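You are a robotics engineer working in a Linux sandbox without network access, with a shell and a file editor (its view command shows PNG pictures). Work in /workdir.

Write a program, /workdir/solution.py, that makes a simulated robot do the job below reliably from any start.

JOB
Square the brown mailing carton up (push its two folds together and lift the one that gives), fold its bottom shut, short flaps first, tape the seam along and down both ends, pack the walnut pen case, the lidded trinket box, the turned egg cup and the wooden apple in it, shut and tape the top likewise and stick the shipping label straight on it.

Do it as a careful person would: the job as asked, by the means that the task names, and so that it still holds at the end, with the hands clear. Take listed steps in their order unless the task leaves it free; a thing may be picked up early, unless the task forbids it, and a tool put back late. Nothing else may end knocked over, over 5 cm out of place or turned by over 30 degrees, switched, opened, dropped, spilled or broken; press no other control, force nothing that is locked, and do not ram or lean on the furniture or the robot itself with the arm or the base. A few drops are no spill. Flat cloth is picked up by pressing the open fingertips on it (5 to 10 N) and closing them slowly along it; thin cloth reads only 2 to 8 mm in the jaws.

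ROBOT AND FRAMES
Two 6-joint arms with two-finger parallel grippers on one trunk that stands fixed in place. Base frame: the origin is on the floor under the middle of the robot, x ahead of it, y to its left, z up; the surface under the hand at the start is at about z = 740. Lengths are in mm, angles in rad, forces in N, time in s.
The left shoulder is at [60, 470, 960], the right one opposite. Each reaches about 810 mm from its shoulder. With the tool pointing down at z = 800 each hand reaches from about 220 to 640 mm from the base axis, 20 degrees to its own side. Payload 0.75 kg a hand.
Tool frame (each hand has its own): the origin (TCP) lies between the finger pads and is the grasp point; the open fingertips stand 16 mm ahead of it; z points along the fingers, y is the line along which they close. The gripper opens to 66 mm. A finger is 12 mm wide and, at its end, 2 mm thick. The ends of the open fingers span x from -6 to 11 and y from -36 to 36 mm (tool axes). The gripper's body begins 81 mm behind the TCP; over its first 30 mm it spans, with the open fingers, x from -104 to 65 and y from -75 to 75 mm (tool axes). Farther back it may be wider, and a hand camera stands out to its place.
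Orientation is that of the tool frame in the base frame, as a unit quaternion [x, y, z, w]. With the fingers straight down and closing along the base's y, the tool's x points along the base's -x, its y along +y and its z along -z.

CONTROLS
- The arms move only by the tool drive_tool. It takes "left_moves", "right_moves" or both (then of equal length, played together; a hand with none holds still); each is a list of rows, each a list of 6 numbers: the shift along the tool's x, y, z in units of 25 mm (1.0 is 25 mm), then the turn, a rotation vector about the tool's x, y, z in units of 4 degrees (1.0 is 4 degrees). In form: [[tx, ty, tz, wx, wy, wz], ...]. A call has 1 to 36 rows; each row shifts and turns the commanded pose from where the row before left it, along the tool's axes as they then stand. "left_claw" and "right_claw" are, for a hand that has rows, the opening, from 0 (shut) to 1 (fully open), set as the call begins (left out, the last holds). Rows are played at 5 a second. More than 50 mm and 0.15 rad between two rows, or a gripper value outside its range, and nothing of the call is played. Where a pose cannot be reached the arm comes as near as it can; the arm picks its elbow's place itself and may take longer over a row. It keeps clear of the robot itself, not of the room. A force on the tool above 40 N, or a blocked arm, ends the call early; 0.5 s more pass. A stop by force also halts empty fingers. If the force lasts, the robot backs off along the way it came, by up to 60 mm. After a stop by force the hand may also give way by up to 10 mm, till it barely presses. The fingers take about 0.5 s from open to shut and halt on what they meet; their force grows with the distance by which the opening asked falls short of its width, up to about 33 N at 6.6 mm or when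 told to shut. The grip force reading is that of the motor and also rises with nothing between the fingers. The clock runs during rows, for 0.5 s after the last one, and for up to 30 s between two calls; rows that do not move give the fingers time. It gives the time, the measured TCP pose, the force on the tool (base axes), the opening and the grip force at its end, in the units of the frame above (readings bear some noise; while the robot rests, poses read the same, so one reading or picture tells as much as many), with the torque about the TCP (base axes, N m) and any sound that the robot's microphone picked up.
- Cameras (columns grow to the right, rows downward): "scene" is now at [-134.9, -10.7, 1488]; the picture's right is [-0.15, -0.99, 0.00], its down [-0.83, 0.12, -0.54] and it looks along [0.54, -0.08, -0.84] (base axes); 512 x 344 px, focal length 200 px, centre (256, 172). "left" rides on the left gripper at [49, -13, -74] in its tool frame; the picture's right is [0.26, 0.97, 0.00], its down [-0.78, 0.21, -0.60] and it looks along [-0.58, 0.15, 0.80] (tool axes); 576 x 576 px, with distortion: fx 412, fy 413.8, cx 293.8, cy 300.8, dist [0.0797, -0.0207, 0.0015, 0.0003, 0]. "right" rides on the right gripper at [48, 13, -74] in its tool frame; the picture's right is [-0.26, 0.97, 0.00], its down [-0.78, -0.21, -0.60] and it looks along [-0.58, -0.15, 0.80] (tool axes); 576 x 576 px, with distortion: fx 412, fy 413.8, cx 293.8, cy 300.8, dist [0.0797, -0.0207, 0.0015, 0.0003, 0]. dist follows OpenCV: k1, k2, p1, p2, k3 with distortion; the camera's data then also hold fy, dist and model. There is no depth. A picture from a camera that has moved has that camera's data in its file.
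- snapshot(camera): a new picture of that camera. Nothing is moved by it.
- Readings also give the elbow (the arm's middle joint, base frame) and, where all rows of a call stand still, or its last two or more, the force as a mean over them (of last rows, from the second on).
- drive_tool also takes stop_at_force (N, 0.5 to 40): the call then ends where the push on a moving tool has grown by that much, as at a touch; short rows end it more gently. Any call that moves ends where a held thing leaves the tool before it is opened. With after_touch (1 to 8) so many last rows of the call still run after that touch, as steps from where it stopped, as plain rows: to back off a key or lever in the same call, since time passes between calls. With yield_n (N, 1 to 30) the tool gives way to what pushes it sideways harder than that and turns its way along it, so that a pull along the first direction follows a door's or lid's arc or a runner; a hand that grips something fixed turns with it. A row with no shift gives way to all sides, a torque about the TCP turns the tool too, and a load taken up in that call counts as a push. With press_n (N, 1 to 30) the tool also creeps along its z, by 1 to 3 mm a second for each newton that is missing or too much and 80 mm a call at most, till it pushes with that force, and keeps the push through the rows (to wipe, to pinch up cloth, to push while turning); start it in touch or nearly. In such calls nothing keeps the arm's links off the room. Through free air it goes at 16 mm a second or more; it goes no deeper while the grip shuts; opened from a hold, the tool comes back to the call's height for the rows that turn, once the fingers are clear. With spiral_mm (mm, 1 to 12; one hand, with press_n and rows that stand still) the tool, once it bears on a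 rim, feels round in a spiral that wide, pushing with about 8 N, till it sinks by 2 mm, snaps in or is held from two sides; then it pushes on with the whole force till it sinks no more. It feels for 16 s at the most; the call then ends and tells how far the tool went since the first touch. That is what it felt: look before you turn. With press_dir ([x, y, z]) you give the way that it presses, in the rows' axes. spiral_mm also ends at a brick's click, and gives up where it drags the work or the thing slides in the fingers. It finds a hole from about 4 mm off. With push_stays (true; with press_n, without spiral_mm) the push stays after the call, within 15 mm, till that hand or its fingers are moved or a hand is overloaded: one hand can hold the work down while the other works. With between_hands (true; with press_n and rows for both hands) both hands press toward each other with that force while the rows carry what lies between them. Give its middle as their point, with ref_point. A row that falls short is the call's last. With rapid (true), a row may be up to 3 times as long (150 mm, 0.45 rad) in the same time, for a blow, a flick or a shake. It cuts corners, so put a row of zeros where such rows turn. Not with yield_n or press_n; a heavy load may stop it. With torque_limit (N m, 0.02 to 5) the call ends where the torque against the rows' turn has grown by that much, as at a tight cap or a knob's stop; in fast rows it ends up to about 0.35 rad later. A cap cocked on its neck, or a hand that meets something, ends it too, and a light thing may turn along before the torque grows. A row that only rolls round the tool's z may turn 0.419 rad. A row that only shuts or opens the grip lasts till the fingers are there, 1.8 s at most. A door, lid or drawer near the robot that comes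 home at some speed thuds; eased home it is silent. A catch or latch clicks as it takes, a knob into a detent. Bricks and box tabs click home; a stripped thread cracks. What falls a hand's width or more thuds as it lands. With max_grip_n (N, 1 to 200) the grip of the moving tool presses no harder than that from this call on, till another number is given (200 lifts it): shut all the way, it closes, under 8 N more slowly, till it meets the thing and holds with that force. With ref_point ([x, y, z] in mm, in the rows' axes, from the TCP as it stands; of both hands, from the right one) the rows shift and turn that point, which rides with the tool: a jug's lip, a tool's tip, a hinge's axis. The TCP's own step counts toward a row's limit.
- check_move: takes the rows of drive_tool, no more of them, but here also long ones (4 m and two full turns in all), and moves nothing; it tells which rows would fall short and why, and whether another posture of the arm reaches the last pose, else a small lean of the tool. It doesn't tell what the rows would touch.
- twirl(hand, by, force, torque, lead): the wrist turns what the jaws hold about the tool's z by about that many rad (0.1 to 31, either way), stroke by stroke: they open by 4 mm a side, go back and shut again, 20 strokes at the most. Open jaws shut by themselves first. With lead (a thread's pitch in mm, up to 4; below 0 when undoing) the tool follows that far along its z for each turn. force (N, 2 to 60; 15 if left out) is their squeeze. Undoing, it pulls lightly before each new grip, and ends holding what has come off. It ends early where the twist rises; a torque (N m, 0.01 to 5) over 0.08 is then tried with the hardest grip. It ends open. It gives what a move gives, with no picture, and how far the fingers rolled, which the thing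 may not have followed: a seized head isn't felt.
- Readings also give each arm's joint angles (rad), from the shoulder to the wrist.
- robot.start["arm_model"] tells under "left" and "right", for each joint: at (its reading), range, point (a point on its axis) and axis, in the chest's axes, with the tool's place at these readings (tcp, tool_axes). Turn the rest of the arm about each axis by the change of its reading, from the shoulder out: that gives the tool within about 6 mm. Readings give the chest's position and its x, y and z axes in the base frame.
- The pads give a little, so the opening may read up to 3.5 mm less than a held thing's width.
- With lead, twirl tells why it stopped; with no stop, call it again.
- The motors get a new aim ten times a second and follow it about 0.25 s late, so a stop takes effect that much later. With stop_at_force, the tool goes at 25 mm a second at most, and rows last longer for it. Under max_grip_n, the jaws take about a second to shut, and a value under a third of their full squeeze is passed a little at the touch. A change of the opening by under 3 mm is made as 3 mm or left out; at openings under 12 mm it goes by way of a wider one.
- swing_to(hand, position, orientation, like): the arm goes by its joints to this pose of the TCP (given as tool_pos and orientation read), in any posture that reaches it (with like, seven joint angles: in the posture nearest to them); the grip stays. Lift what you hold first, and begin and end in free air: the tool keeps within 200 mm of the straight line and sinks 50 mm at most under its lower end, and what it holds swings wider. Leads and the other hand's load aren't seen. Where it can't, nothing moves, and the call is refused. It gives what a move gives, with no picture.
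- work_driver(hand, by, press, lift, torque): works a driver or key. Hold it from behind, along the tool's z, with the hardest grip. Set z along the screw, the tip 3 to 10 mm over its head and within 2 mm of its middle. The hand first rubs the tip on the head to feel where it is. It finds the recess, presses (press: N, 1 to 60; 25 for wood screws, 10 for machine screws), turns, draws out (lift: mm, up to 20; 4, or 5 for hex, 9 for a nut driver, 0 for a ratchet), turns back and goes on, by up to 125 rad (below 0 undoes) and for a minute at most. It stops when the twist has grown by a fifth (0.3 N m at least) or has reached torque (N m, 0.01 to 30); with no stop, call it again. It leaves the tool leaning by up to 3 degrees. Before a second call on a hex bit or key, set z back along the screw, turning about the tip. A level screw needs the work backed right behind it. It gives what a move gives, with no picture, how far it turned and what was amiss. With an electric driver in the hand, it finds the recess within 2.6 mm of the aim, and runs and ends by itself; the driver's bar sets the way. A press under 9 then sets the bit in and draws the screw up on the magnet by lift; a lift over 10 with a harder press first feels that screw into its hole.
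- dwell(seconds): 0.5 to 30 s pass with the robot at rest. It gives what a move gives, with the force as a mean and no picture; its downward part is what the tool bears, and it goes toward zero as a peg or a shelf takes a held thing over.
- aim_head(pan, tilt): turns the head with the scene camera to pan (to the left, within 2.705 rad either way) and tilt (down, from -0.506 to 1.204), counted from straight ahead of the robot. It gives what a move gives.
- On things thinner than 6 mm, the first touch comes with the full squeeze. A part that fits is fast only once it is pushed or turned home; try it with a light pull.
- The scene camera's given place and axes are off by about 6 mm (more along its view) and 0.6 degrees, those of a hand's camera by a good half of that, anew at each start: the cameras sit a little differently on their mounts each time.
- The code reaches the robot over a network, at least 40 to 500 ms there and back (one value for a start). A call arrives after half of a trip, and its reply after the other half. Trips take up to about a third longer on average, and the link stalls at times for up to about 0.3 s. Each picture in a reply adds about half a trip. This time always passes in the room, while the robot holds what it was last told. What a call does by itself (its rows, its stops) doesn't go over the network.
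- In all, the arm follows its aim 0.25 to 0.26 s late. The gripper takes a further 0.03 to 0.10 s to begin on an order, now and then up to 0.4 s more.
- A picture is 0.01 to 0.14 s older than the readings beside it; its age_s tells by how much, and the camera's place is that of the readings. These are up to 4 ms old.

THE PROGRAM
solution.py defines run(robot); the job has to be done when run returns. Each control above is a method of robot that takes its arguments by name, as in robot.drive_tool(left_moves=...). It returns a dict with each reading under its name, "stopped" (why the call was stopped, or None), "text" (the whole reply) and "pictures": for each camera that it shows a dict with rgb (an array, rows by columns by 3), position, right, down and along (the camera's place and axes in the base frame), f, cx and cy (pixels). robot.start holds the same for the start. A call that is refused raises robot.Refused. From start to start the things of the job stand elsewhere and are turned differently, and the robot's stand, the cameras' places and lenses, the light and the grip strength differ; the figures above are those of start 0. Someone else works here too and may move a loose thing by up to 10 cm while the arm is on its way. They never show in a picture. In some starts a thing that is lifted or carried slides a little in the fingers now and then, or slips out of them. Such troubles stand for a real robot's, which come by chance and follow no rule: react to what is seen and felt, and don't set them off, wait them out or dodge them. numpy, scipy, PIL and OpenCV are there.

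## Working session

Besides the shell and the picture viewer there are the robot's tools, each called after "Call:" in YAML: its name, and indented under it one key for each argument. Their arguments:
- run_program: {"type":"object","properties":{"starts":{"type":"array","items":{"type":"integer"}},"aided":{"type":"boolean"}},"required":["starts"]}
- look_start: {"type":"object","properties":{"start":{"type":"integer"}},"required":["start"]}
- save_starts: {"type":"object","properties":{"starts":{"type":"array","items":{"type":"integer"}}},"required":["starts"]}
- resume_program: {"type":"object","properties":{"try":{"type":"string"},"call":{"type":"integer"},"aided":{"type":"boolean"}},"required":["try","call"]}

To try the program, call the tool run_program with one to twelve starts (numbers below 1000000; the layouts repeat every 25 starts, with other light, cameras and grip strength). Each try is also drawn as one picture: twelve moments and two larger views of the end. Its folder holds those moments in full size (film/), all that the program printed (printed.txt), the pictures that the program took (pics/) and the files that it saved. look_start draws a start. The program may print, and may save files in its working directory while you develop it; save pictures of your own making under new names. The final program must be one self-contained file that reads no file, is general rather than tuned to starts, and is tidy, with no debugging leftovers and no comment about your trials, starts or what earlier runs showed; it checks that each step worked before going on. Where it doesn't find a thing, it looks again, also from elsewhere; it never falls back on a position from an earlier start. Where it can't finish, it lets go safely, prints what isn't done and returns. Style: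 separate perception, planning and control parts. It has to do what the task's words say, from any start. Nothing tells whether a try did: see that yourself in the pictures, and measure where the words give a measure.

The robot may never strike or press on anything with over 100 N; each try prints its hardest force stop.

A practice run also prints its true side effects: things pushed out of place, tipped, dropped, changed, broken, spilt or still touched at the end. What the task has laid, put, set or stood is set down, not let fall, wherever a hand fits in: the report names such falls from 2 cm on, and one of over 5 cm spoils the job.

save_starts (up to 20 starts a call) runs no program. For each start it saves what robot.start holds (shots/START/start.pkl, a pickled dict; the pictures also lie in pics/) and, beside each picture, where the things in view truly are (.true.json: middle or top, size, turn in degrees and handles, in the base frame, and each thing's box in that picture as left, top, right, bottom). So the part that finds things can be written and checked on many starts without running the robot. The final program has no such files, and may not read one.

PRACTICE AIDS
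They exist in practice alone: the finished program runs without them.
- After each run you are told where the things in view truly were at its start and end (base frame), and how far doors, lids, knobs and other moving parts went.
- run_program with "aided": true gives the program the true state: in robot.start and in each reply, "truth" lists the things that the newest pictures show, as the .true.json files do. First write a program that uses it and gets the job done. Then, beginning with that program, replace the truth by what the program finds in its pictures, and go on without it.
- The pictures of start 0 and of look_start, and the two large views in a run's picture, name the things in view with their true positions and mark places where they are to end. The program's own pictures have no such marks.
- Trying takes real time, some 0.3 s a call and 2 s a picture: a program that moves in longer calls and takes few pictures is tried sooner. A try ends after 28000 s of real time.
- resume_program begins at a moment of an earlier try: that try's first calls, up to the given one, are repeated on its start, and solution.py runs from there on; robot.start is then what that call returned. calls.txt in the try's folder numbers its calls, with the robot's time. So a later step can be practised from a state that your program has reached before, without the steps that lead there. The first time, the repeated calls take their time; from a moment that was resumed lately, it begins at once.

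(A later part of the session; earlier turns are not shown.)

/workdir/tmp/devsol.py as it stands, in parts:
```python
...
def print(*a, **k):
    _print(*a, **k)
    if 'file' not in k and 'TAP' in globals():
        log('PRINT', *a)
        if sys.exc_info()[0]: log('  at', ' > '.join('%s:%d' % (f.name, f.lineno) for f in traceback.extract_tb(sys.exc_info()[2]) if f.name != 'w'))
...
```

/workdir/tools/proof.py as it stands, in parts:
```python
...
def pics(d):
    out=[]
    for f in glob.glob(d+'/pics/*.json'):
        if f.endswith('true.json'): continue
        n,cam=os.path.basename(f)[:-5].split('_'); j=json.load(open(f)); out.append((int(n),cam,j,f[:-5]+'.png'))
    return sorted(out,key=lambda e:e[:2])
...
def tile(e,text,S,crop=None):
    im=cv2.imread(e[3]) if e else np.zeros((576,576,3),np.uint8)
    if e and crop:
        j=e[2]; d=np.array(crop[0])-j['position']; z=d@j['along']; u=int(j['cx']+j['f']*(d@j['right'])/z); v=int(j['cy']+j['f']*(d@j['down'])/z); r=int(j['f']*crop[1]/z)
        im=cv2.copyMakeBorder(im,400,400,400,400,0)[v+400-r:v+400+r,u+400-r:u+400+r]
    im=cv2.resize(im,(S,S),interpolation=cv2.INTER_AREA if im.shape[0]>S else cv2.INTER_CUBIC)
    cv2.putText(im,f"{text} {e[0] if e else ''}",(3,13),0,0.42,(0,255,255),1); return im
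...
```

Call:
run_program:
  starts: [322,323,324,325,326,327,328,329,330,331]
  aided: false

```text
start 322: the program ran to its end; ended at 1769 s after 722 calls; force stops 0; side effects: none; picture: runs/107_start322/film.png
truly, at the start (base frame, mm): brown mailing carton middle [319.0, -112.0, 742.0], turned -89.0 degrees; walnut pen case middle [560.0, -150.0, 753.0], turned -64.0 degrees; brown mailing carton inside top [274.0, -113.0, 813.0], turned -89.0 degrees; lidded trinket box middle [290.0, 137.0, 761.0], turned -1.0 degrees; turned egg cup middle [313.0, 62.0, 761.0], turned 44.0 degrees; wooden apple middle [529.0, -15.0, 760.0], turned 80.0 degrees; shipping label middle [458.0, 116.0, 815.0], turned -59.0 degrees; brown mailing carton left wall middle [318.0, -77.0, 748.0], turned to 2.0 degrees (shut 90.0, open 0.0); brown mailing carton back wall middle [322.0, -252.0, 751.0], turned to 178.0 degrees (shut 90.0, open 0.0); label feeder middle [486.0, 133.0, 777.0], turned -59.0 degrees; brown mailing carton left top flap middle [400.0, -75.0, 748.0], turned to 0.0 degrees (shut 90.0, open 0.0); brown mailing carton front top flap middle [405.0, -110.0, 742.0], turned to 0.0 degrees (shut 90.0, open 0.0); brown mailing carton left bottom flap middle [236.0, -79.0, 748.0], turned to 0.0 degrees (shut 90.0, open 0.0); brown mailing carton back top flap middle [408.0, -250.0, 751.0], turned to 0.0 degrees (shut 90.0, open 0.0); brown mailing carton back bottom flap middle [235.0, -254.0, 751.0], turned to 0.0 degrees (shut 90.0, open 0.0); red tape gun middle [411.0, -436.0, 769.0], turned 21.0 degrees
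truly, at the end (base frame, mm): brown mailing carton middle [350.0, -153.0, 742.0], turned -91.0 degrees; walnut pen case middle [301.0, -540.0, 753.0], turned -17.0 degrees; brown mailing carton inside top [306.0, -152.0, 813.0], turned -91.0 degrees; lidded trinket box middle [581.0, -509.0, 761.0], turned 161.0 degrees; turned egg cup middle [283.0, -598.0, 761.0], turned 65.0 degrees; wooden apple middle [652.0, -450.0, 760.0], turned -45.0 degrees; shipping label middle [458.0, 116.0, 815.0], turned -59.0 degrees
truly, parts that move: brown mailing carton left wall turns from 90 (shut) to 0 (open) degrees: 2 at the start, 2 to 2 on the way, 2 at the end; brown mailing carton back wall turns from 90 (shut) to 0 (open) degrees: 178 at the start, 178 to 178 on the way, 178 at the end; brown mailing carton left top flap turns from 90 (shut) to 0 (open) degrees: 0 at the start, 0 to 0 on the way, 0 at the end; brown mailing carton front top flap turns from 90 (shut) to 0 (open) degrees: 0 at the start, 0 to 0 on the way, 0 at the end; brown mailing carton left bottom flap turns from 90 (shut) to 0 (open) degrees: 0 at the start, 0 to 0 on the way, 0 at the end; brown mailing carton back top flap turns from 90 (shut) to 0 (open) degrees: 0 at the start, 0 to 0 on the way, 0 at the end; brown mailing carton back bottom flap turns from 90 (shut) to 0 (open) degrees: 0 at the start, 0 to 0 on the way, 0 at the end; brown mailing carton front bottom flap turns from 90 (shut) to 0 (open) degrees: 0 at the start, 0 to 0 on the way, 0 at the end
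Trouble with the step 'make room': a hand is held up.
Trouble with the step 'make room': the apple isn't to be seen.
Trouble with the step 'make room': the apple isn't to be seen.
Trouble with the step 'make room': the apple isn't to be seen.
Trouble with the step 'make room': the apple isn't to be seen.
Trouble with the step 'make room': the apple isn't to be seen.
Trouble with the step 'make room': the apple isn't to be seen.
Trouble with the step 'make room': the apple isn't to be seen.
Not done: make room, square the carton up, stand it bottom up, fold the bottom shut, tape the bottom, tip the carton over, stand it upright, spread the flaps, pack the pen case, pack the trinket box, pack the egg cup, pack the apple, raise the flaps, fold the top shut, tape the top, take the label, stick it on, press it down.

start 323: the program ran to its end; ended at 1986 s after 1216 calls; force stops 0; side effects: none; picture: runs/107_start323/film.png
truly, at the start (base frame, mm): brown mailing carton middle [400.0, -140.0, 742.0], turned -101.0 degrees; walnut pen case middle [620.0, -290.0, 753.0], turned -16.0 degrees; brown mailing carton inside top [356.0, -131.0, 813.0], turned -101.0 degrees; lidded trinket box middle [632.0, -124.0, 761.0], turned -3.0 degrees; turned egg cup middle [409.0, 117.0, 761.0], turned -37.0 degrees; wooden apple middle [458.0, 30.0, 760.0], turned -166.0 degrees; shipping label middle [586.0, 14.0, 815.0], turned -82.0 degrees; brown mailing carton back wall middle [373.0, -277.0, 751.0], turned to 178.0 degrees (shut 90.0, open 0.0); brown mailing carton back bottom flap middle [288.0, -260.0, 751.0], turned to 0.0 degrees (shut 90.0, open 0.0); brown mailing carton back top flap middle [457.0, -294.0, 751.0], turned to 0.0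 degrees (shut 90.0, open 0.0); brown mailing carton left bottom flap middle [326.0, -89.0, 748.0], turned to 0.0 degrees (shut 90.0, open 0.0); brown mailing carton front bottom flap middle [315.0, -123.0, 742.0], turned to 0.0 degrees (shut 90.0, open 0.0); brown mailing carton left wall middle [406.0, -105.0, 748.0], turned to 2.0 degrees (shut 90.0, open 0.0); brown mailing carton front top flap middle [484.0, -156.0, 742.0], turned to 0.0 degrees (shut 90.0, open 0.0); brown mailing carton left top flap middle [487.0, -121.0, 748.0], turned to 0.0 degrees (shut 90.0, open 0.0); red tape gun middle [434.0, -484.0, 769.0], turned 6.0 degrees
truly, at the end (base frame, mm): brown mailing carton middle [434.0, -17.0, 792.0], turned -46.0 degrees; shipping label middle [408.0, -42.0, 845.0], turned -136.0 degrees; red tape gun middle [432.0, -493.0, 769.0], turned 5.0 degrees
truly, parts that move: brown mailing carton back wall turns from 90 (shut) to 0 (open) degrees: 178 at the start, 45 to 178 on the way, 89.6 at the end; brown mailing carton back bottom flap turns from 90 (shut) to 0 (open) degrees: 0 at the start, -0.8 to 90.3 on the way, 90.1 at the end; brown mailing carton back top flap turns from 90 (shut) to 0 (open) degrees: 0 at the start, -120.7 to 90.3 on the way, 90.2 at the end; brown mailing carton left bottom flap turns from 90 (shut) to 0 (open) degrees: 0 at the start, -0.1 to 94.3 on the way, 89.7 at the end; brown mailing carton front bottom flap turns from 90 (shut) to 0 (open) degrees: 0 at the start, -1 to 90.3 on the way, 90 at the end; brown mailing carton left wall turns from 90 (shut) to 0 (open) degrees: 2 at the start, 2 to 135 on the way, 90.4 at the end; brown mailing carton front top flap turns from 90 (shut) to 0 (open) degrees: 0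 at the start, -116.7 to 90.3 on the way, 90.3 at the end; brown mailing carton left top flap turns from 90 (shut) to 0 (open) degrees: 0 at the start, 0 to 96.1 on the way, 89.9 at the end
Trouble with the step 'make room': the trinket box has been moved.
Trouble with the step 'square the carton up': neither fold gives.
The carton is packed, taped and labelled.

start 324: the program ran to its end; ended at 1978 s after 1056 calls; force stops 0; side effects: none; picture: runs/107_start324/film.png
truly, at the start (base frame, mm): brown mailing carton middle [405.0, -150.0, 742.0], turned -90.0 degrees; walnut pen case middle [633.0, -77.0, 753.0], turned 52.0 degrees; brown mailing carton inside top [360.0, -150.0, 813.0], turned -90.0 degrees; lidded trinket box middle [394.0, 9.0, 761.0], turned 79.0 degrees; turned egg cup middle [520.0, 84.0, 761.0], turned -163.0 degrees; wooden apple middle [394.0, 119.0, 760.0], turned 101.0 degrees; shipping label middle [598.0, 80.0, 815.0], turned -90.0 degrees; brown mailing carton back wall middle [405.0, -290.0, 751.0], turned to 178.0 degrees (shut 90.0, open 0.0); brown mailing carton back top flap middle [491.0, -290.0, 751.0], turned to 0.0 degrees (shut 90.0, open 0.0); brown mailing carton front top flap middle [491.0, -150.0, 742.0], turned to 0.0 degrees (shut 90.0, open 0.0); brown mailing carton back bottom flap middle [319.0, -290.0, 751.0], turned to 0.0 degrees (shut 90.0, open 0.0); brown mailing carton left wall middle [405.0, -115.0, 748.0], turned to 2.0 degrees (shut 90.0, open 0.0); brown mailing carton left top flap middle [487.0, -115.0, 748.0], turned to 0.0 degrees (shut 90.0, open 0.0); brown mailing carton front bottom flap middle [319.0, -150.0, 742.0], turned to 0.0 degrees (shut 90.0,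 open 0.0); brown mailing carton left bottom flap middle [323.0, -115.0, 748.0], turned to 0.0 degrees (shut 90.0, open 0.0); label feeder middle [631.0, 80.0, 777.0], turned -90.0 degrees
truly, at the end (base frame, mm): brown mailing carton middle [433.0, -32.0, 792.0], turned -46.0 degrees; shipping label middle [409.0, -58.0, 845.0], turned -135.0 degrees; red tape gun middle [434.0, -531.0, 769.0], turned 9.0 degrees
truly, parts that move: brown mailing carton back wall turns from 90 (shut) to 0 (open) degrees: 178 at the start, 45 to 178 on the way, 90.1 at the end; brown mailing carton back top flap turns from 90 (shut) to 0 (open) degrees: 0 at the start, -121.1 to 90.3 on the way, 90.2 at the end; brown mailing carton front top flap turns from 90 (shut) to 0 (open) degrees: 0 at the start, -117.5 to 90.3 on the way, 90.3 at the end; brown mailing carton back bottom flap turns from 90 (shut) to 0 (open) degrees: 0 at the start, -1.1 to 90.3 on the way, 90.1 at the end; brown mailing carton left wall turns from 90 (shut) to 0 (open) degrees: 2 at the start, 2 to 135 on the way, 89.9 at the end; brown mailing carton left top flap turns from 90 (shut) to 0 (open) degrees: 0 at the start, 0 to 94.5 on the way, 89.9 at the end; brown mailing carton front bottom flap turns from 90 (shut) to 0 (open) degrees: 0 at the start, -1.1 to 90.3 on the way, 90 at the end; brown mailing carton left bottom flap turns from 90 (shut) to 0 (open) degrees: 0 at the start, 0 to 93.9 on the way, 89.7 at the end
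Trouble with the step 'make room': the trinket box has been moved.
The carton is packed, taped and labelled.

start 325: the program ran to its end; ended at 1727 s after 1080 calls; force stops 0; side effects: none; picture: runs/107_start325/film.png
truly, at the start (base frame, mm): walnut pen case middle [636.0, -228.0, 753.0], turned 27.0 degrees; brown mailing carton inside top [409.0, -170.0, 813.0], turned -115.0 degrees; lidded trinket box middle [300.0, 0.0, 761.0], turned -50.0 degrees; turned egg cup middle [515.0, -1.0, 761.0], turned 166.0 degrees; wooden apple middle [427.0, 49.0, 760.0], turned -76.0 degrees; shipping label middle [596.0, 50.0, 815.0], turned -96.0 degrees; brown mailing carton back wall middle [390.0, -316.0, 751.0], turned to 178.0 degrees (shut 90.0, open 0.0); brown mailing carton back top flap middle [468.0, -353.0, 751.0], turned to 0.0 degrees (shut 90.0, open 0.0); brown mailing carton back bottom flap middle [312.0, -280.0, 751.0], turned to 0.0 degrees (shut 90.0, open 0.0); brown mailing carton left wall middle [464.0, -157.0, 748.0], turned to 2.0 degrees (shut 90.0, open 0.0); brown mailing carton front top flap middle [527.0, -226.0, 742.0], turned to 0.0 degrees (shut 90.0, open 0.0); brown mailing carton front bottom flap middle [371.0, -153.0, 742.0], turned to 0.0 degrees (shut 90.0, open 0.0); brown mailing carton left top flap middle [539.0, -192.0, 748.0], turned to 0.0 degrees (shut 90.0, open 0.0); brown mailing carton left bottom flap middle [389.0, -123.0, 748.0], turned to 0.0 degrees (shut 90.0, open 0.0); red tape gun middle [526.0, -545.0, 769.0], turned 10.0 degrees; label feeder middle [629.0, 46.0, 777.0], turned -96.0 degrees
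truly, at the end (base frame, mm): brown mailing carton middle [434.0, -29.0, 792.0], turned -49.0 degrees; shipping label middle [409.0, -55.0, 845.0], turned -139.0 degrees
truly, parts that move: brown mailing carton back wall turns from 90 (shut) to 0 (open) degrees: 178 at the start, 45 to 178 on the way, 90 at the end; brown mailing carton back top flap turns from 90 (shut) to 0 (open) degrees: 0 at the start, -122.7 to 90.3 on the way, 90.2 at the end; brown mailing carton back bottom flap turns from 90 (shut) to 0 (open) degrees: 0 at the start, -1.7 to 90.3 on the way, 90 at the end; brown mailing carton left wall turns from 90 (shut) to 0 (open) degrees: 2 at the start, 2 to 135 on the way, 90 at the end; brown mailing carton front top flap turns from 90 (shut) to 0 (open) degrees: 0 at the start, -116.5 to 90.3 on the way, 90.3 at the end; brown mailing carton front bottom flap turns from 90 (shut) to 0 (open) degrees: 0 at the start, -1.9 to 90.4 on the way, 90 at the end; brown mailing carton left top flap turns from 90 (shut) to 0 (open) degrees: 0 at the start, 0 to 95.6 on the way, 89.9 at the end; brown mailing carton left bottom flap turns from 90 (shut) to 0 (open) degrees: 0 at the start, 0 to 94.2 on the way, 89.7 at the end
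Trouble with the step 'pack the pen case': a move was stopped (stopped in row 3 (right hand): the held thing left the tool; the commanded pose is now the measured one).
The carton is packed, taped and labelled.

start 326: the program ran to its end; ended at 1825 s after 1116 calls; force stops 0; side effects: none; picture: runs/107_start326/film.png
truly, at the start (base frame, mm): brown mailing carton middle [393.0, -180.0, 742.0], turned -66.0 degrees; walnut pen case middle [486.0, 64.0, 753.0], turned -18.0 degrees; brown mailing carton inside top [352.0, -198.0, 813.0], turned -66.0 degrees; lidded trinket box middle [303.0, 81.0, 761.0], turned -113.0 degrees; turned egg cup middle [611.0, -52.0, 761.0], turned 85.0 degrees; wooden apple middle [428.0, 153.0, 760.0], turned -6.0 degrees; shipping label middle [649.0, 85.0, 815.0], turned -80.0 degrees; brown mailing carton left wall middle [379.0, -148.0, 748.0], turned to 2.0 degrees (shut 90.0, open 0.0); brown mailing carton left bottom flap middle [304.0, -182.0, 748.0], turned to 0.0 degrees (shut 90.0, open 0.0); brown mailing carton front bottom flap middle [314.0, -215.0, 742.0], turned to 0.0 degrees (shut 90.0, open 0.0); brown mailing carton left top flap middle [454.0, -115.0, 748.0], turned to 0.0 degrees (shut 90.0, open 0.0); brown mailing carton front top flap middle [472.0, -145.0, 742.0], turned to 0.0 degrees (shut 90.0, open 0.0); brown mailing carton back wall middle [450.0, -308.0, 751.0], turned to 178.0 degrees (shut 90.0, open 0.0); brown mailing carton back bottom flap middle [371.0, -343.0, 751.0], turned to 0.0 degrees (shut 90.0, open 0.0); brown mailing carton back top flap middle [529.0, -273.0, 751.0], turned to 0.0 degrees (shut 90.0, open 0.0); label feeder middle [681.0,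 91.0, 777.0], turned -80.0 degrees
truly, at the end (base frame, mm): brown mailing carton middle [434.0, -29.0, 792.0], turned -46.0 degrees; shipping label middle [408.0, -57.0, 845.0], turned -136.0 degrees
truly, parts that move: brown mailing carton left wall turns from 90 (shut) to 0 (open) degrees: 2 at the start, 2 to 135 on the way, 90 at the end; brown mailing carton left bottom flap turns from 90 (shut) to 0 (open) degrees: 0 at the start, 0 to 93.7 on the way, 89.7 at the end; brown mailing carton front bottom flap turns from 90 (shut) to 0 (open) degrees: 0 at the start, -1.6 to 90.3 on the way, 90 at the end; brown mailing carton left top flap turns from 90 (shut) to 0 (open) degrees: 0 at the start, 0 to 96.2 on the way, 89.9 at the end; brown mailing carton front top flap turns from 90 (shut) to 0 (open) degrees: 0 at the start, -117 to 90.3 on the way, 90.3 at the end; brown mailing carton back wall turns from 90 (shut) to 0 (open) degrees: 178 at the start, 45 to 178 on the way, 90 at the end; brown mailing carton back bottom flap turns from 90 (shut) to 0 (open) degrees: 0 at the start, -0.4 to 90.3 on the way, 90.1 at the end; brown mailing carton back top flap turns from 90 (shut) to 0 (open) degrees: 0 at the start, -123.7 to 90.3 on the way, 90.2 at the end
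Trouble with the step 'make room': the pen case has been moved.
The carton is packed, taped and labelled.

start 327: the program ran to its end; ended at 2061 s after 1291 calls; force stops 0; side effects: none; picture: runs/107_start327/film.png
truly, at the start (base frame, mm): brown mailing carton middle [427.0, -62.0, 742.0], turned -106.0 degrees; walnut pen case middle [642.0, -150.0, 753.0], turned -83.0 degrees; brown mailing carton inside top [384.0, -50.0, 813.0], turned -106.0 degrees; lidded trinket box middle [454.0, 193.0, 761.0], turned 31.0 degrees; turned egg cup middle [445.0, 114.0, 761.0], turned 172.0 degrees; wooden apple middle [282.0, 46.0, 760.0], turned -121.0 degrees; shipping label middle [599.0, 88.0, 815.0], turned -76.0 degrees; brown mailing carton back bottom flap middle [305.0, -172.0, 751.0], turned to 0.0 degrees (shut 90.0, open 0.0); brown mailing carton back wall middle [388.0, -197.0, 751.0], turned to 178.0 degrees (shut 90.0, open 0.0); brown mailing carton front bottom flap middle [344.0, -38.0, 742.0], turned to 0.0 degrees (shut 90.0, open 0.0); brown mailing carton left bottom flap middle [358.0, -6.0, 748.0], turned to 0.0 degrees (shut 90.0, open 0.0); brown mailing carton left wall middle [437.0, -29.0, 748.0], turned to 2.0 degrees (shut 90.0, open 0.0); brown mailing carton back top flap middle [471.0, -221.0, 751.0], turned to 0.0 degrees (shut 90.0, open 0.0); brown mailing carton front top flap middle [510.0, -87.0, 742.0], turned to 0.0 degrees (shut 90.0, open 0.0); brown mailing carton left top flap middle [516.0, -52.0, 748.0], turned to 0.0 degrees (shut 90.0, open 0.0); label feeder middle [631.0, 96.0, 777.0], turned -76.0 degrees
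truly, at the end (base frame, mm): brown mailing carton middle [337.0, -134.0, 792.0], turned 136.0 degrees; shipping label middle [409.0, -59.0, 845.0], turned -134.0 degrees; red tape gun middle [443.0, -530.0, 769.0], turned 0.0 degrees
truly, parts that move: brown mailing carton back bottom flap turns from 90 (shut) to 0 (open) degrees: 0 at the start, -0.1 to 90.4 on the way, 90 at the end; brown mailing carton back wall turns from 90 (shut) to 0 (open) degrees: 178 at the start, 45 to 178 on the way, 90.3 at the end; brown mailing carton front bottom flap turns from 90 (shut) to 0 (open) degrees: 0 at the start, -2.5 to 90.3 on the way, 90 at the end; brown mailing carton left bottom flap turns from 90 (shut) to 0 (open) degrees: 0 at the start, 0 to 94 on the way, 89.7 at the end; brown mailing carton left wall turns from 90 (shut) to 0 (open) degrees: 2 at the start, 2 to 135 on the way, 89.7 at the end; brown mailing carton back top flap turns from 90 (shut) to 0 (open) degrees: 0 at the start, -121.7 to 90.3 on the way, 90.2 at the end; brown mailing carton front top flap turns from 90 (shut) to 0 (open) degrees: 0 at the start, -115.1 to 90.3 on the way, 90.1 at the end; brown mailing carton left top flap turns from 90 (shut) to 0 (open) degrees: 0 at the start, 0 to 95.9 on the way, 89.8 at the end
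Trouble with the step 'tape the top': the tape isn't on all of the seam.
The carton is packed, taped and labelled.

start 328: the program ran to its end; ended at 1816 s after 1162 calls; force stops 0; side effects: none; picture: runs/107_start328/film.png
truly, at the start (base frame, mm): brown mailing carton middle [357.0, -112.0, 742.0], turned -61.0 degrees; walnut pen case middle [577.0, -130.0, 753.0], turned -55.0 degrees; brown mailing carton inside top [317.0, -133.0, 813.0], turned -61.0 degrees; lidded trinket box middle [305.0, 161.0, 761.0], turned 131.0 degrees; turned egg cup middle [545.0, -10.0, 761.0], turned -87.0 degrees; wooden apple middle [452.0, 149.0, 760.0], turned 133.0 degrees; shipping label middle [580.0, 135.0, 815.0], turned -84.0 degrees; brown mailing carton left bottom flap middle [267.0, -121.0, 748.0], turned to 0.0 degrees (shut 90.0, open 0.0); brown mailing carton left wall middle [340.0, -81.0, 748.0], turned to 2.0 degrees (shut 90.0, open 0.0); brown mailing carton front bottom flap middle [281.0, -153.0, 742.0], turned to 0.0 degrees (shut 90.0, open 0.0); brown mailing carton left top flap middle [412.0, -41.0, 748.0], turned to 0.0 degrees (shut 90.0, open 0.0); brown mailing carton back bottom flap middle [348.0, -276.0, 751.0], turned to 0.0 degrees (shut 90.0, open 0.0); brown mailing carton back wall middle [424.0, -235.0, 751.0], turned to 178.0 degrees (shut 90.0, open 0.0); brown mailing carton front top flap middle [432.0, -70.0, 742.0], turned to 0.0 degrees (shut 90.0, open 0.0); brown mailing carton back top flap middle [499.0, -193.0, 751.0], turned to 0.0 degrees (shut 90.0, open 0.0); label feeder middle [613.0, 138.0, 777.0], turned -84.0 degrees
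truly, at the end (base frame, mm): brown mailing carton middle [431.0, -32.0, 792.0], turned -49.0 degrees; shipping label middle [404.0, -59.0, 845.0], turned -139.0 degrees
truly, parts that move: brown mailing carton left bottom flap turns from 90 (shut) to 0 (open) degrees: 0 at the start, -0.1 to 93.1 on the way, 89.7 at the end; brown mailing carton left wall turns from 90 (shut) to 0 (open) degrees: 2 at the start, 2 to 135 on the way, 90 at the end; brown mailing carton front bottom flap turns from 90 (shut) to 0 (open) degrees: 0 at the start, -2.4 to 90.4 on the way, 89.9 at the end; brown mailing carton left top flap turns from 90 (shut) to 0 (open) degrees: 0 at the start, 0 to 95 on the way, 89.9 at the end; brown mailing carton back bottom flap turns from 90 (shut) to 0 (open) degrees: 0 at the start, 0 to 90.3 on the way, 90.1 at the end; brown mailing carton back wall turns from 90 (shut) to 0 (open) degrees: 178 at the start, 45 to 178 on the way, 90 at the end; brown mailing carton front top flap turns from 90 (shut) to 0 (open) degrees: 0 at the start, -116.5 to 90.3 on the way, 90.3 at the end; brown mailing carton back top flap turns from 90 (shut) to 0 (open) degrees: 0 at the start, -124 to 90.3 on the way, 90.2 at the end
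The carton is packed, taped and labelled.

start 329: the program ran to its end; ended at 1536 s after 807 calls; force stops 0; side effects: none; picture: runs/107_start329/film.png
truly, at the start (base frame, mm): brown mailing carton middle [405.0, -150.0, 742.0], turned -90.0 degrees; walnut pen case middle [667.0, -227.0, 753.0], turned -71.0 degrees; brown mailing carton inside top [360.0, -150.0, 813.0], turned -90.0 degrees; lidded trinket box middle [514.0, 12.0, 761.0], turned -66.0 degrees; turned egg cup middle [420.0, 12.0, 761.0], turned 89.0 degrees; wooden apple middle [360.0, 170.0, 760.0], turned -154.0 degrees; shipping label middle [598.0, 80.0, 815.0], turned -90.0 degrees; brown mailing carton back bottom flap middle [319.0, -290.0, 751.0], turned to 0.0 degrees (shut 90.0, open 0.0); brown mailing carton back wall middle [405.0, -290.0, 751.0], turned to 178.0 degrees (shut 90.0, open 0.0); brown mailing carton front bottom flap middle [319.0, -150.0, 742.0], turned to 0.0 degrees (shut 90.0, open 0.0); brown mailing carton left bottom flap middle [323.0, -115.0, 748.0], turned to 0.0 degrees (shut 90.0, open 0.0); brown mailing carton left wall middle [405.0, -115.0, 748.0], turned to 2.0 degrees (shut 90.0, open 0.0); brown mailing carton back top flap middle [491.0, -290.0, 751.0], turned to 0.0 degrees (shut 90.0, open 0.0); brown mailing carton front top flap middle [491.0, -150.0, 742.0], turned to 0.0 degrees (shut 90.0, open 0.0); brown mailing carton left top flap middle [487.0, -115.0, 748.0], turned to 0.0 degrees (shut 90.0, open 0.0); label feeder middle [631.0, 80.0, 777.0], turned -90.0 degrees
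truly, at the end (base frame, mm): brown mailing carton middle [429.0, -40.0, 792.0], turned -48.0 degrees; walnut pen case middle [303.0, -634.0, 753.0], turned -4.0 degrees; brown mailing carton inside top [376.0, -88.0, 748.0], turned -48.0 degrees; lidded trinket box middle [608.0, -385.0, 761.0], turned -156.0 degrees; turned egg cup middle [330.0, -501.0, 761.0], turned -31.0 degrees; wooden apple middle [571.0, -440.0, 760.0], turned 56.0 degrees; shipping label middle [598.0, 80.0, 815.0], turned -90.0 degrees; red tape gun middle [434.0, -533.0, 769.0], turned 9.0 degrees
truly, parts that move: brown mailing carton back bottom flap turns from 90 (shut) to 0 (open) degrees: 0 at the start, -0.1 to 90.3 on the way, 90.1 at the end; brown mailing carton back wall turns from 90 (shut) to 0 (open) degrees: 178 at the start, 45 to 178 on the way, 90.7 at the end; brown mailing carton front bottom flap turns from 90 (shut) to 0 (open) degrees: 0 at the start, -2.2 to 90.3 on the way, 90.1 at the end; brown mailing carton left bottom flap turns from 90 (shut) to 0 (open) degrees: 0 at the start, -0.1 to 94.7 on the way, 89.9 at the end; brown mailing carton left wall turns from 90 (shut) to 0 (open) degrees: 2 at the start, 2 to 135 on the way, 89.3 at the end; brown mailing carton back top flap turns from 90 (shut) to 0 (open) degrees: 0 at the start, -123.5 to 4.9 on the way, -67.2 at the end; brown mailing carton front top flap turns from 90 (shut) to 0 (open) degrees: 0 at the start, -117.1 to 4.3 on the way, -63.9 at the end; brown mailing carton left top flap turns from 90 (shut) to 0 (open) degrees: 0 at the start, 0 to 0 on the way, -0 at the end
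Trouble with the step 'pack the pen case': the pen case has been moved.
Trouble with the step 'pack the pen case': the pen case has been moved.
Trouble with the step 'pack the pen case': the pen case has been moved.
Trouble with the step 'pack the pen case': the pen case has been moved.
Trouble with the step 'pack the pen case': the pen case has been moved.
Trouble with the step 'pack the pen case': the pen case has been moved.
Trouble with the step 'pack the pen case': the pen case has been moved.
Trouble with the step 'pack the pen case': the pen case has been moved.
Not done: pack the pen case, pack the trinket box, pack the egg cup, pack the apple, raise the flaps, fold the top shut, tape the top, take the label, stick it on, press it down.

start 330: the program ran to its end; ended at 1877 s after 1086 calls; force stops 0; side effects: none; picture: runs/107_start330/film.png
truly, at the start (base frame, mm): brown mailing carton middle [401.0, -196.0, 742.0], turned -92.0 degrees; walnut pen case middle [604.0, -166.0, 753.0], turned 149.0 degrees; brown mailing carton inside top [356.0, -195.0, 813.0], turned -92.0 degrees; lidded trinket box middle [313.0, 18.0, 761.0], turned -132.0 degrees; turned egg cup middle [569.0, 111.0, 761.0], turned -31.0 degrees; wooden apple middle [409.0, 2.0, 760.0], turned -87.0 degrees; shipping label middle [560.0, 2.0, 815.0], turned -90.0 degrees; brown mailing carton left wall middle [402.0, -161.0, 748.0], turned to 2.0 degrees (shut 90.0, open 0.0); brown mailing carton left bottom flap middle [319.0, -158.0, 748.0], turned to 0.0 degrees (shut 90.0, open 0.0); brown mailing carton front bottom flap middle [314.0, -193.0, 742.0], turned to 0.0 degrees (shut 90.0, open 0.0); brown mailing carton back wall middle [396.0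, -336.0, 751.0], turned to 178.0 degrees (shut 90.0, open 0.0); brown mailing carton back bottom flap middle [310.0, -333.0, 751.0], turned to 0.0 degrees (shut 90.0, open 0.0); brown mailing carton left top flap middle [484.0, -163.0, 748.0], turned to 0.0 degrees (shut 90.0, open 0.0); brown mailing carton front top flap middle [487.0, -198.0, 742.0], turned to 0.0 degrees (shut 90.0, open 0.0); brown mailing carton back top flap middle [483.0, -338.0, 751.0], turned to 0.0 degrees (shut 90.0, open 0.0); label feeder middle [593.0, 3.0, 777.0], turned -90.0 degrees
truly, at the end (base frame, mm): brown mailing carton middle [441.0, -27.0, 792.0], turned -47.0 degrees; shipping label middle [408.0, -52.0, 845.0], turned -137.0 degrees; red tape gun middle [384.0, -590.0, 769.0], turned 12.0 degrees
truly, parts that move: brown mailing carton left wall turns from 90 (shut) to 0 (open) degrees: 2 at the start, 2 to 135 on the way, 90.1 at the end; brown mailing carton left bottom flap turns from 90 (shut) to 0 (open) degrees: 0 at the start, 0 to 93.4 on the way, 89.7 at the end; brown mailing carton front bottom flap turns from 90 (shut) to 0 (open) degrees: 0 at the start, -2.6 to 90.3 on the way, 89.9 at the end; brown mailing carton back wall turns from 90 (shut) to 0 (open) degrees: 178 at the start, 45 to 178 on the way, 89.8 at the end; brown mailing carton back bottom flap turns from 90 (shut) to 0 (open) degrees: 0 at the start, 0 to 90.3 on the way, 90.1 at the end; brown mailing carton left top flap turns from 90 (shut) to 0 (open) degrees: 0 at the start, 0 to 95.9 on the way, 89.9 at the end; brown mailing carton front top flap turns from 90 (shut) to 0 (open) degrees: 0 at the start, -107.8 to 90.3 on the way, 90.3 at the end; brown mailing carton back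 top flap turns from 90 (shut) to 0 (open) degrees: 0 at the start, -123.4 to 90.3 on the way, 90.2 at the end
Trouble with the step 'make room': the egg cup has been moved.
Trouble with the step 'pack the trinket box': a move was stopped (stopped in row 17 (right hand): the held thing left the tool; the commanded pose is now the measured one).
The carton is packed, taped and labelled.

start 331: the program ran to its end; ended at 1835 s after 1114 calls; force stops 0; side effects: none; picture: runs/107_start331/film.png
truly, at the start (base frame, mm): brown mailing carton middle [405.0, -150.0, 742.0], turned -90.0 degrees; walnut pen case middle [634.0, -157.0, 753.0], turned -132.0 degrees; brown mailing carton inside top [360.0, -150.0, 813.0], turned -90.0 degrees; lidded trinket box middle [290.0, 33.0, 761.0], turned 28.0 degrees; turned egg cup middle [325.0, 128.0, 761.0], turned 39.0 degrees; wooden apple middle [458.0, 154.0, 760.0], turned 101.0 degrees; shipping label middle [598.0, 80.0, 815.0], turned -90.0 degrees; brown mailing carton back bottom flap middle [319.0, -290.0, 751.0], turned to 0.0 degrees (shut 90.0, open 0.0); brown mailing carton back wall middle [405.0, -290.0, 751.0], turned to 178.0 degrees (shut 90.0, open 0.0); brown mailing carton front bottom flap middle [319.0, -150.0, 742.0], turned to 0.0 degrees (shut 90.0, open 0.0); brown mailing carton left bottom flap middle [323.0, -115.0, 748.0], turned to 0.0 degrees (shut 90.0, open 0.0); brown mailing carton left wall middle [405.0, -115.0, 748.0], turned to 2.0 degrees (shut 90.0, open 0.0); brown mailing carton back top flap middle [491.0, -290.0, 751.0], turned to 0.0 degrees (shut 90.0, open 0.0); brown mailing carton front top flap middle [491.0, -150.0, 742.0], turned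 to 0.0 degrees (shut 90.0, open 0.0); brown mailing carton left top flap middle [487.0, -115.0, 748.0], turned to 0.0 degrees (shut 90.0, open 0.0); red tape gun middle [434.0, -526.0, 769.0], turned 10.0 degrees
truly, at the end (base frame, mm): brown mailing carton middle [435.0, -29.0, 792.0], turned -46.0 degrees; shipping label middle [409.0, -52.0, 845.0], turned -136.0 degrees; red tape gun middle [439.0, -534.0, 769.0], turned 9.0 degrees
truly, parts that move: brown mailing carton back bottom flap turns from 90 (shut) to 0 (open) degrees: 0 at the start, -1 to 90.3 on the way, 90 at the end; brown mailing carton back wall turns from 90 (shut) to 0 (open) degrees: 178 at the start, 45 to 178 on the way, 89.2 at the end; brown mailing carton front bottom flap turns from 90 (shut) to 0 (open) degrees: 0 at the start, -0.8 to 90.3 on the way, 90 at the end; brown mailing carton left bottom flap turns from 90 (shut) to 0 (open) degrees: 0 at the start, 0 to 93.8 on the way, 89.7 at the end; brown mailing carton left wall turns from 90 (shut) to 0 (open) degrees: 2 at the start, 2 to 135 on the way, 90.8 at the end; brown mailing carton back top flap turns from 90 (shut) to 0 (open) degrees: 0 at the start, -122.9 to 90.3 on the way, 90.2 at the end; brown mailing carton front top flap turns from 90 (shut) to 0 (open) degrees: 0 at the start, -117.3 to 90.3 on the way, 90.2 at the end; brown mailing carton left top flap turns from 90 (shut) to 0 (open) degrees: 0 at the start, 0 to 94.1 on the way, 89.9 at the end
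Trouble with the step 'make room': a move was stopped (stopped in row 5 (left hand): the held thing left the tool; the commanded pose is now the measured one).
Trouble with the step 'tape the top': a move was stopped (stopped in row 9 (right hand): the held thing left the tool; the commanded pose is now the measured one).
The carton is packed, taped and labelled.
```

```bash
cd /workdir; cmp solution.py runs/107_start322/solution.py; python3 - <<'E'
import sys; sys.argv=['x']
exec(open('tools/proof.py').read().split('rows=[]')[0])
P=pics('runs/107_start329'); L=[e for e in P if e[1]=='right' and e[2]['position'][2]<1100][-6:]
print([(e[0],np.int32(e[2]['position']).tolist(),np.round(e[2]['along'],2).tolist()) for e in L])
T=[tile(e,'329r',300) for e in L[-3:]]+[tile([e for e in P if e[1]=='scene'][-1],'329s',300,([350,-580,750],170))]
P=pics('runs/107_start322'); L=[e for e in P if e[1]=='right' and e[2]['position'][2]<1000 and e[0]>50]
print([(e[0],np.int32(e[2]['position']).tolist()) for e in L])
T2=[tile(e,'322r',300) for e in L[-3:]]+[tile([e for e in P if e[1]=='scene'][-1],'322s',300,([600,-400,750],250))]
cv2.imwrite('tmp/m.png',np.vstack([np.hstack(T),np.hstack(T2)]))
E
grep -n "rear" solution.py; grep -n "def find_on_table" -B75 -A75 src/34_finding.py | cut -d- -f2- | cut -c1-150
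```

```text
[(807, [374, -649, 942], [-0.58, 0.23, -0.78]), (812, [233, -581, 1003], [0.55, -0.06, -0.83]), (817, [374, -649, 883], [-0.59, 0.23, -0.78]), (835, [372, -649, 942], [-0.59, 0.24, -0.77]), (840, [231, -582, 1002], [0.55, -0.06, -0.83]), (843, [373, -649, 883], [-0.58, 0.24, -0.78])]
[(65, [433, -485, 950]), (71, [432, -474, 888]), (101, [563, -196, 945]), (120, [565, -198, 944]), (127, [563, -129, 897]), (146, [431, -59, 922]), (154, [451, -48, 863]), (172, [276, 30, 922]), (178, [278, 52, 867]), (200, [354, 48, 961]), (206, [358, 49, 901])]
1628:        the forearm only rolls that far if the tool leans a little."""
2189:        self.fixtures, self.table, self.rear = STAND + [UNSEEN], None, np.inf
2300:        if pose is None or name in ITEMS and pose.p[0] > self.rear:    # that would be a drawing on the board
3273:        cell.rear = max(600.0, *(part.corners[:, 0].max() for part in blocks_of(cell.things))) + 35
3274:        cell.fixtures = STAND + [backdrop(cell.rear)]
# ======================================================================================

WORK_AREA = np.array([[120.0, -850.0], [760.0, 520.0]])


def placed_looks(looks, pose):
    return {colour: [pose(points) for points in solids] for colour, solids in looks.items()}


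def mean_under(image, mask):
    """The image's mean under the mask, for each place of that."""
    return cv2.matchTemplate(image, np.float32(mask / max(mask.sum(), 1)), cv2.TM_CCORR)


def search(view, looks, guess, yaws, area, avoid, least_seen=0.6):
    """Yields, best first, the poses at which looks match the picture, and how well (up to 1). They
    differ from guess by a shift within area and a turn about the vertical by one of yaws. What
    is hidden doesn't count against a pose, as long as the share least_seen is in view."""
    points = guess(np.concatenate(sum(looks.values(), [])))
    z, extent = points[:, 2].mean(), np.linalg.norm(points - guess.p, axis=1).max()
    cell = np.clip(extent / 30, 2.0, 5.0)
    half = int((1.5 * extent + 20) / cell)
    low, high = np.array(area[0]) - half * cell, np.array(area[1]) + half * cell
    blocked, seen = view.from_above(avoid, z, low, high, cell)
    seen = np.float32(seen & (blocked == 0))
    layers = {colour: seen * view.from_above(np.clip(2 * view.likeness(colour), -1, 1), z, low, high, cell)[0]
              for colour in looks}
    rim, matches = np.ones((2 * int(9 / cell) + 1,) * 2, np.uint8), []
    for yaw in yaws:
        match = 0
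        for colour, solids in placed_looks(looks, Pose(guess.p, rz(yaw) @ guess.R)).items():
            rays = [points - view.pose.p for points in solids]
            shadows = [view.pose.p + ray * (z - view.pose.p[2]) / np.minimum(ray[:, 2:], -1) for ray in rays]
            inside = filled((2 * half + 1,) * 2, [(s - guess.p)[:, 1::-1] / cell + half for s in shadows])
            around = cv2.dilate(inside, rim, iterations=2) - cv2.dilate(inside, np.ones((3, 3)))
            within, without = (mean_under(layers[colour], mask)
                               / np.maximum(mean_under(seen, mask), least_seen) ** 0.7 for mask in (inside, around))
            match += np.minimum((within - without) / 2, np.minimum(within, -without) + 0.25) / len(looks)
        matches.append(match)
    best, turns = np.max(matches, axis=0), np.argmax(matches, axis=0)
    while best.max() > -1:
        peak = np.unravel_index(best.argmax(), best.shape)
        yield Pose([*(area[0] + cell * np.array(peak)), guess.p[2]], rz(yaws[turns[peak]]) @ guess.R), best[peak]
        cv2.circle(best, (int(peak[1]), int(peak[0])), int(extent / cell), -1.0, -1)


def fit_outlines(views, model, start, spread, slack, others=()):
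    """Fits the numbers x, of which model(x) gives looks, to the views. slack (mm) is how far
    the first guess may be off; others are solids whose neighbourhood is left out. Returns x,
    its uncertainty, and the share of the expected outline that was found in place."""
    start, avoid = np.r_[start, 0.0], [view.covered(others) for view in views]
    images, x = [{colour: view.likeness(colour) for colour in model(start[:-1])} for view in views], start
    for reach in (slack, slack / 2, slack / 4, 0):
        looks, outlines = model(x[:-1]), []
        middle = np.concatenate(sum(looks.values(), [])).mean(axis=0)
        for view, image, mask in zip(views, images, avoid):
            pixels = reach * view.focal[0] / np.linalg.norm(middle - view.pose.p) + (4 if view.hand else 2)
            noise = max(pixels / 4, 1.5 if view.hand else 0.5)
            outlines += [(Outline(view, solids, mask).snap(image[colour], pixels), colour, noise)
                         for colour, solids in looks.items()]

        def misses(x):    # the last number is how much the head's blur shrinks an outline
            looks = model(x[:-1])
            return np.concatenate([(o.misses(looks[colour]) - x[-1] * (o.view.hand is None)) / noise
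                                   for o, colour, noise in outlines])

        x, error = robust_fit(misses, x, [*spread, 1.0], 1.0, start, rounds=3)
    expected = sum(outline.expected for outline, _, _ in outlines)
    return x[:-1], error[:-1], np.sum(np.abs(misses(x)) < 2) / max(expected, 8)


def near(pose, distance):
    return pose.p[:2] + [[-distance], [distance]]


78:def find_on_table(view, looks, symmetry, guess=None, others=(), facing=0.0, sure=1.05):
    """The pose of something that stands on the table, or None. It is sought near guess, if that is given, else
    all over the table, turned by at most a right angle from facing, where it has to match better than sure."""

    def fitted(pose):
        x, error, found = fit_outlines([view], lambda x: placed_looks(looks, on_table(*x)), [*pose.p[:2], pose.yaw],
                                       [15, 15, 0.15 if symmetry else 1e-6], 8, others)
        return (on_table(*x), found) if found > 0.3 and max(error[:2]) < 5 else (pose, 0.0)

    step, avoid, finds = 6 * DEG * bool(symmetry), view.covered(others), [(0.0, None)]
    if guess is None:
        guess, area, steps, least_seen = on_table(450, -150, facing), WORK_AREA, np.arange(-15, 15), 0.8
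    else:
        unmoved, found = fitted(guess)
        if found > 0.6:
            return unmoved
        area, steps, least_seen = near(guess, 130), np.arange(-8, 9), 0.4
    for rough, match in itertools.islice(search(view, looks, guess, np.unique(steps * step), area, avoid, least_seen), 6):
        if match > 0.2:
            pose, match = next(search(view, looks, rough, np.unique(np.arange(-2, 3) * step / 2), near(rough, 20),
                                      avoid, least_seen), (rough, 0))
            pose, found = fitted(pose)
            finds.append((match + found / 2, pose))
    merit, pose = max(finds, key=lambda find: find[0])
    return pose if merit > (sure if area is WORK_AREA else 0.8) else None


def find_on_card(view, thing, guess, others):
    """The pose of a thing that has fallen onto the flat carton or into the open one, or None."""
    looks = {f"{colour} on card": solids for colour, solids in placed_looks(thing.looks, Pose(3 * CARD * Z)).items()}
    pose = find_on_table(view, looks, thing.symmetry, guess and on_table(*guess.p[:2], guess.yaw), others)
    return pose and pose.shifted(3 * CARD * Z)


def find_on_edge(view, others):
    """The pose of the tape gun if it stands on one of its edges, or None."""
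    for sure, rest in itertools.product((0.9, 0.75, 0.6), GUN_ON_EDGE):
        looks = placed_looks({colour: solids[:1] for colour, solids in GUN.looks.items()}, rest)
        pose = find_on_table(view, looks, GUN.symmetry, others=others, sure=sure)
        if pose:
            return pose @ rest
    return None


def is_gone(view, looks):
    """Whether the view shows little of a thing's first colour where its looks should be."""
    colour, solids = next(iter(looks.items()))
    inside = cv2.erode(view.covered(solids), np.ones((9, 9))) > view.hidden
    return inside.sum() > 300 and np.mean(view.likeness(colour)[inside] > 0) < 0.3


def fit_held(views, looks, tool, held, others=()):
    """The pose on the tool of a thing that may have slid or turned between the fingers, or None."""

    def changed(x):
        return (held @ Pose([x[0], 0, x[1]])).turned(x[2] * Y, FINGERTIP * Z)

    fits = []
    for slides, turns in (([0], range(-32, 33, 8)), (range(-20, 111, 20), range(-104, 57, 8))):
        fits += [fit_outlines(views, lambda x: placed_looks(looks, tool @ changed(x)), [slid, sunk, turned * DEG],
                              [10, 12, 0.25], 6, others) for slid in slides for sunk in (0, -12) for turned in turns]
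        x, error, found = max(fits, key=lambda fit: fit[2])
        if found > 0.6:
            break
    return changed(x) if found > 0.34 and max(error[:2]) < 3 else None


def fit_carton(views, carton, others=(), loose=(), slack=16.0):
    """The carton as the views show it, near the given one, or None. Of its flaps, the loose
    ones may stand at other angles, and so may its walls as long as neither end is shut."""

    def changed(x):
        flaps = carton.flaps.copy()
        flaps[0, list(loose)] = x[4:]
        return Carton(Pose([*x[:2], carton.pose.p[2]], rz(x[2]) @ carton.pose.R), x[3], flaps).resting()
```

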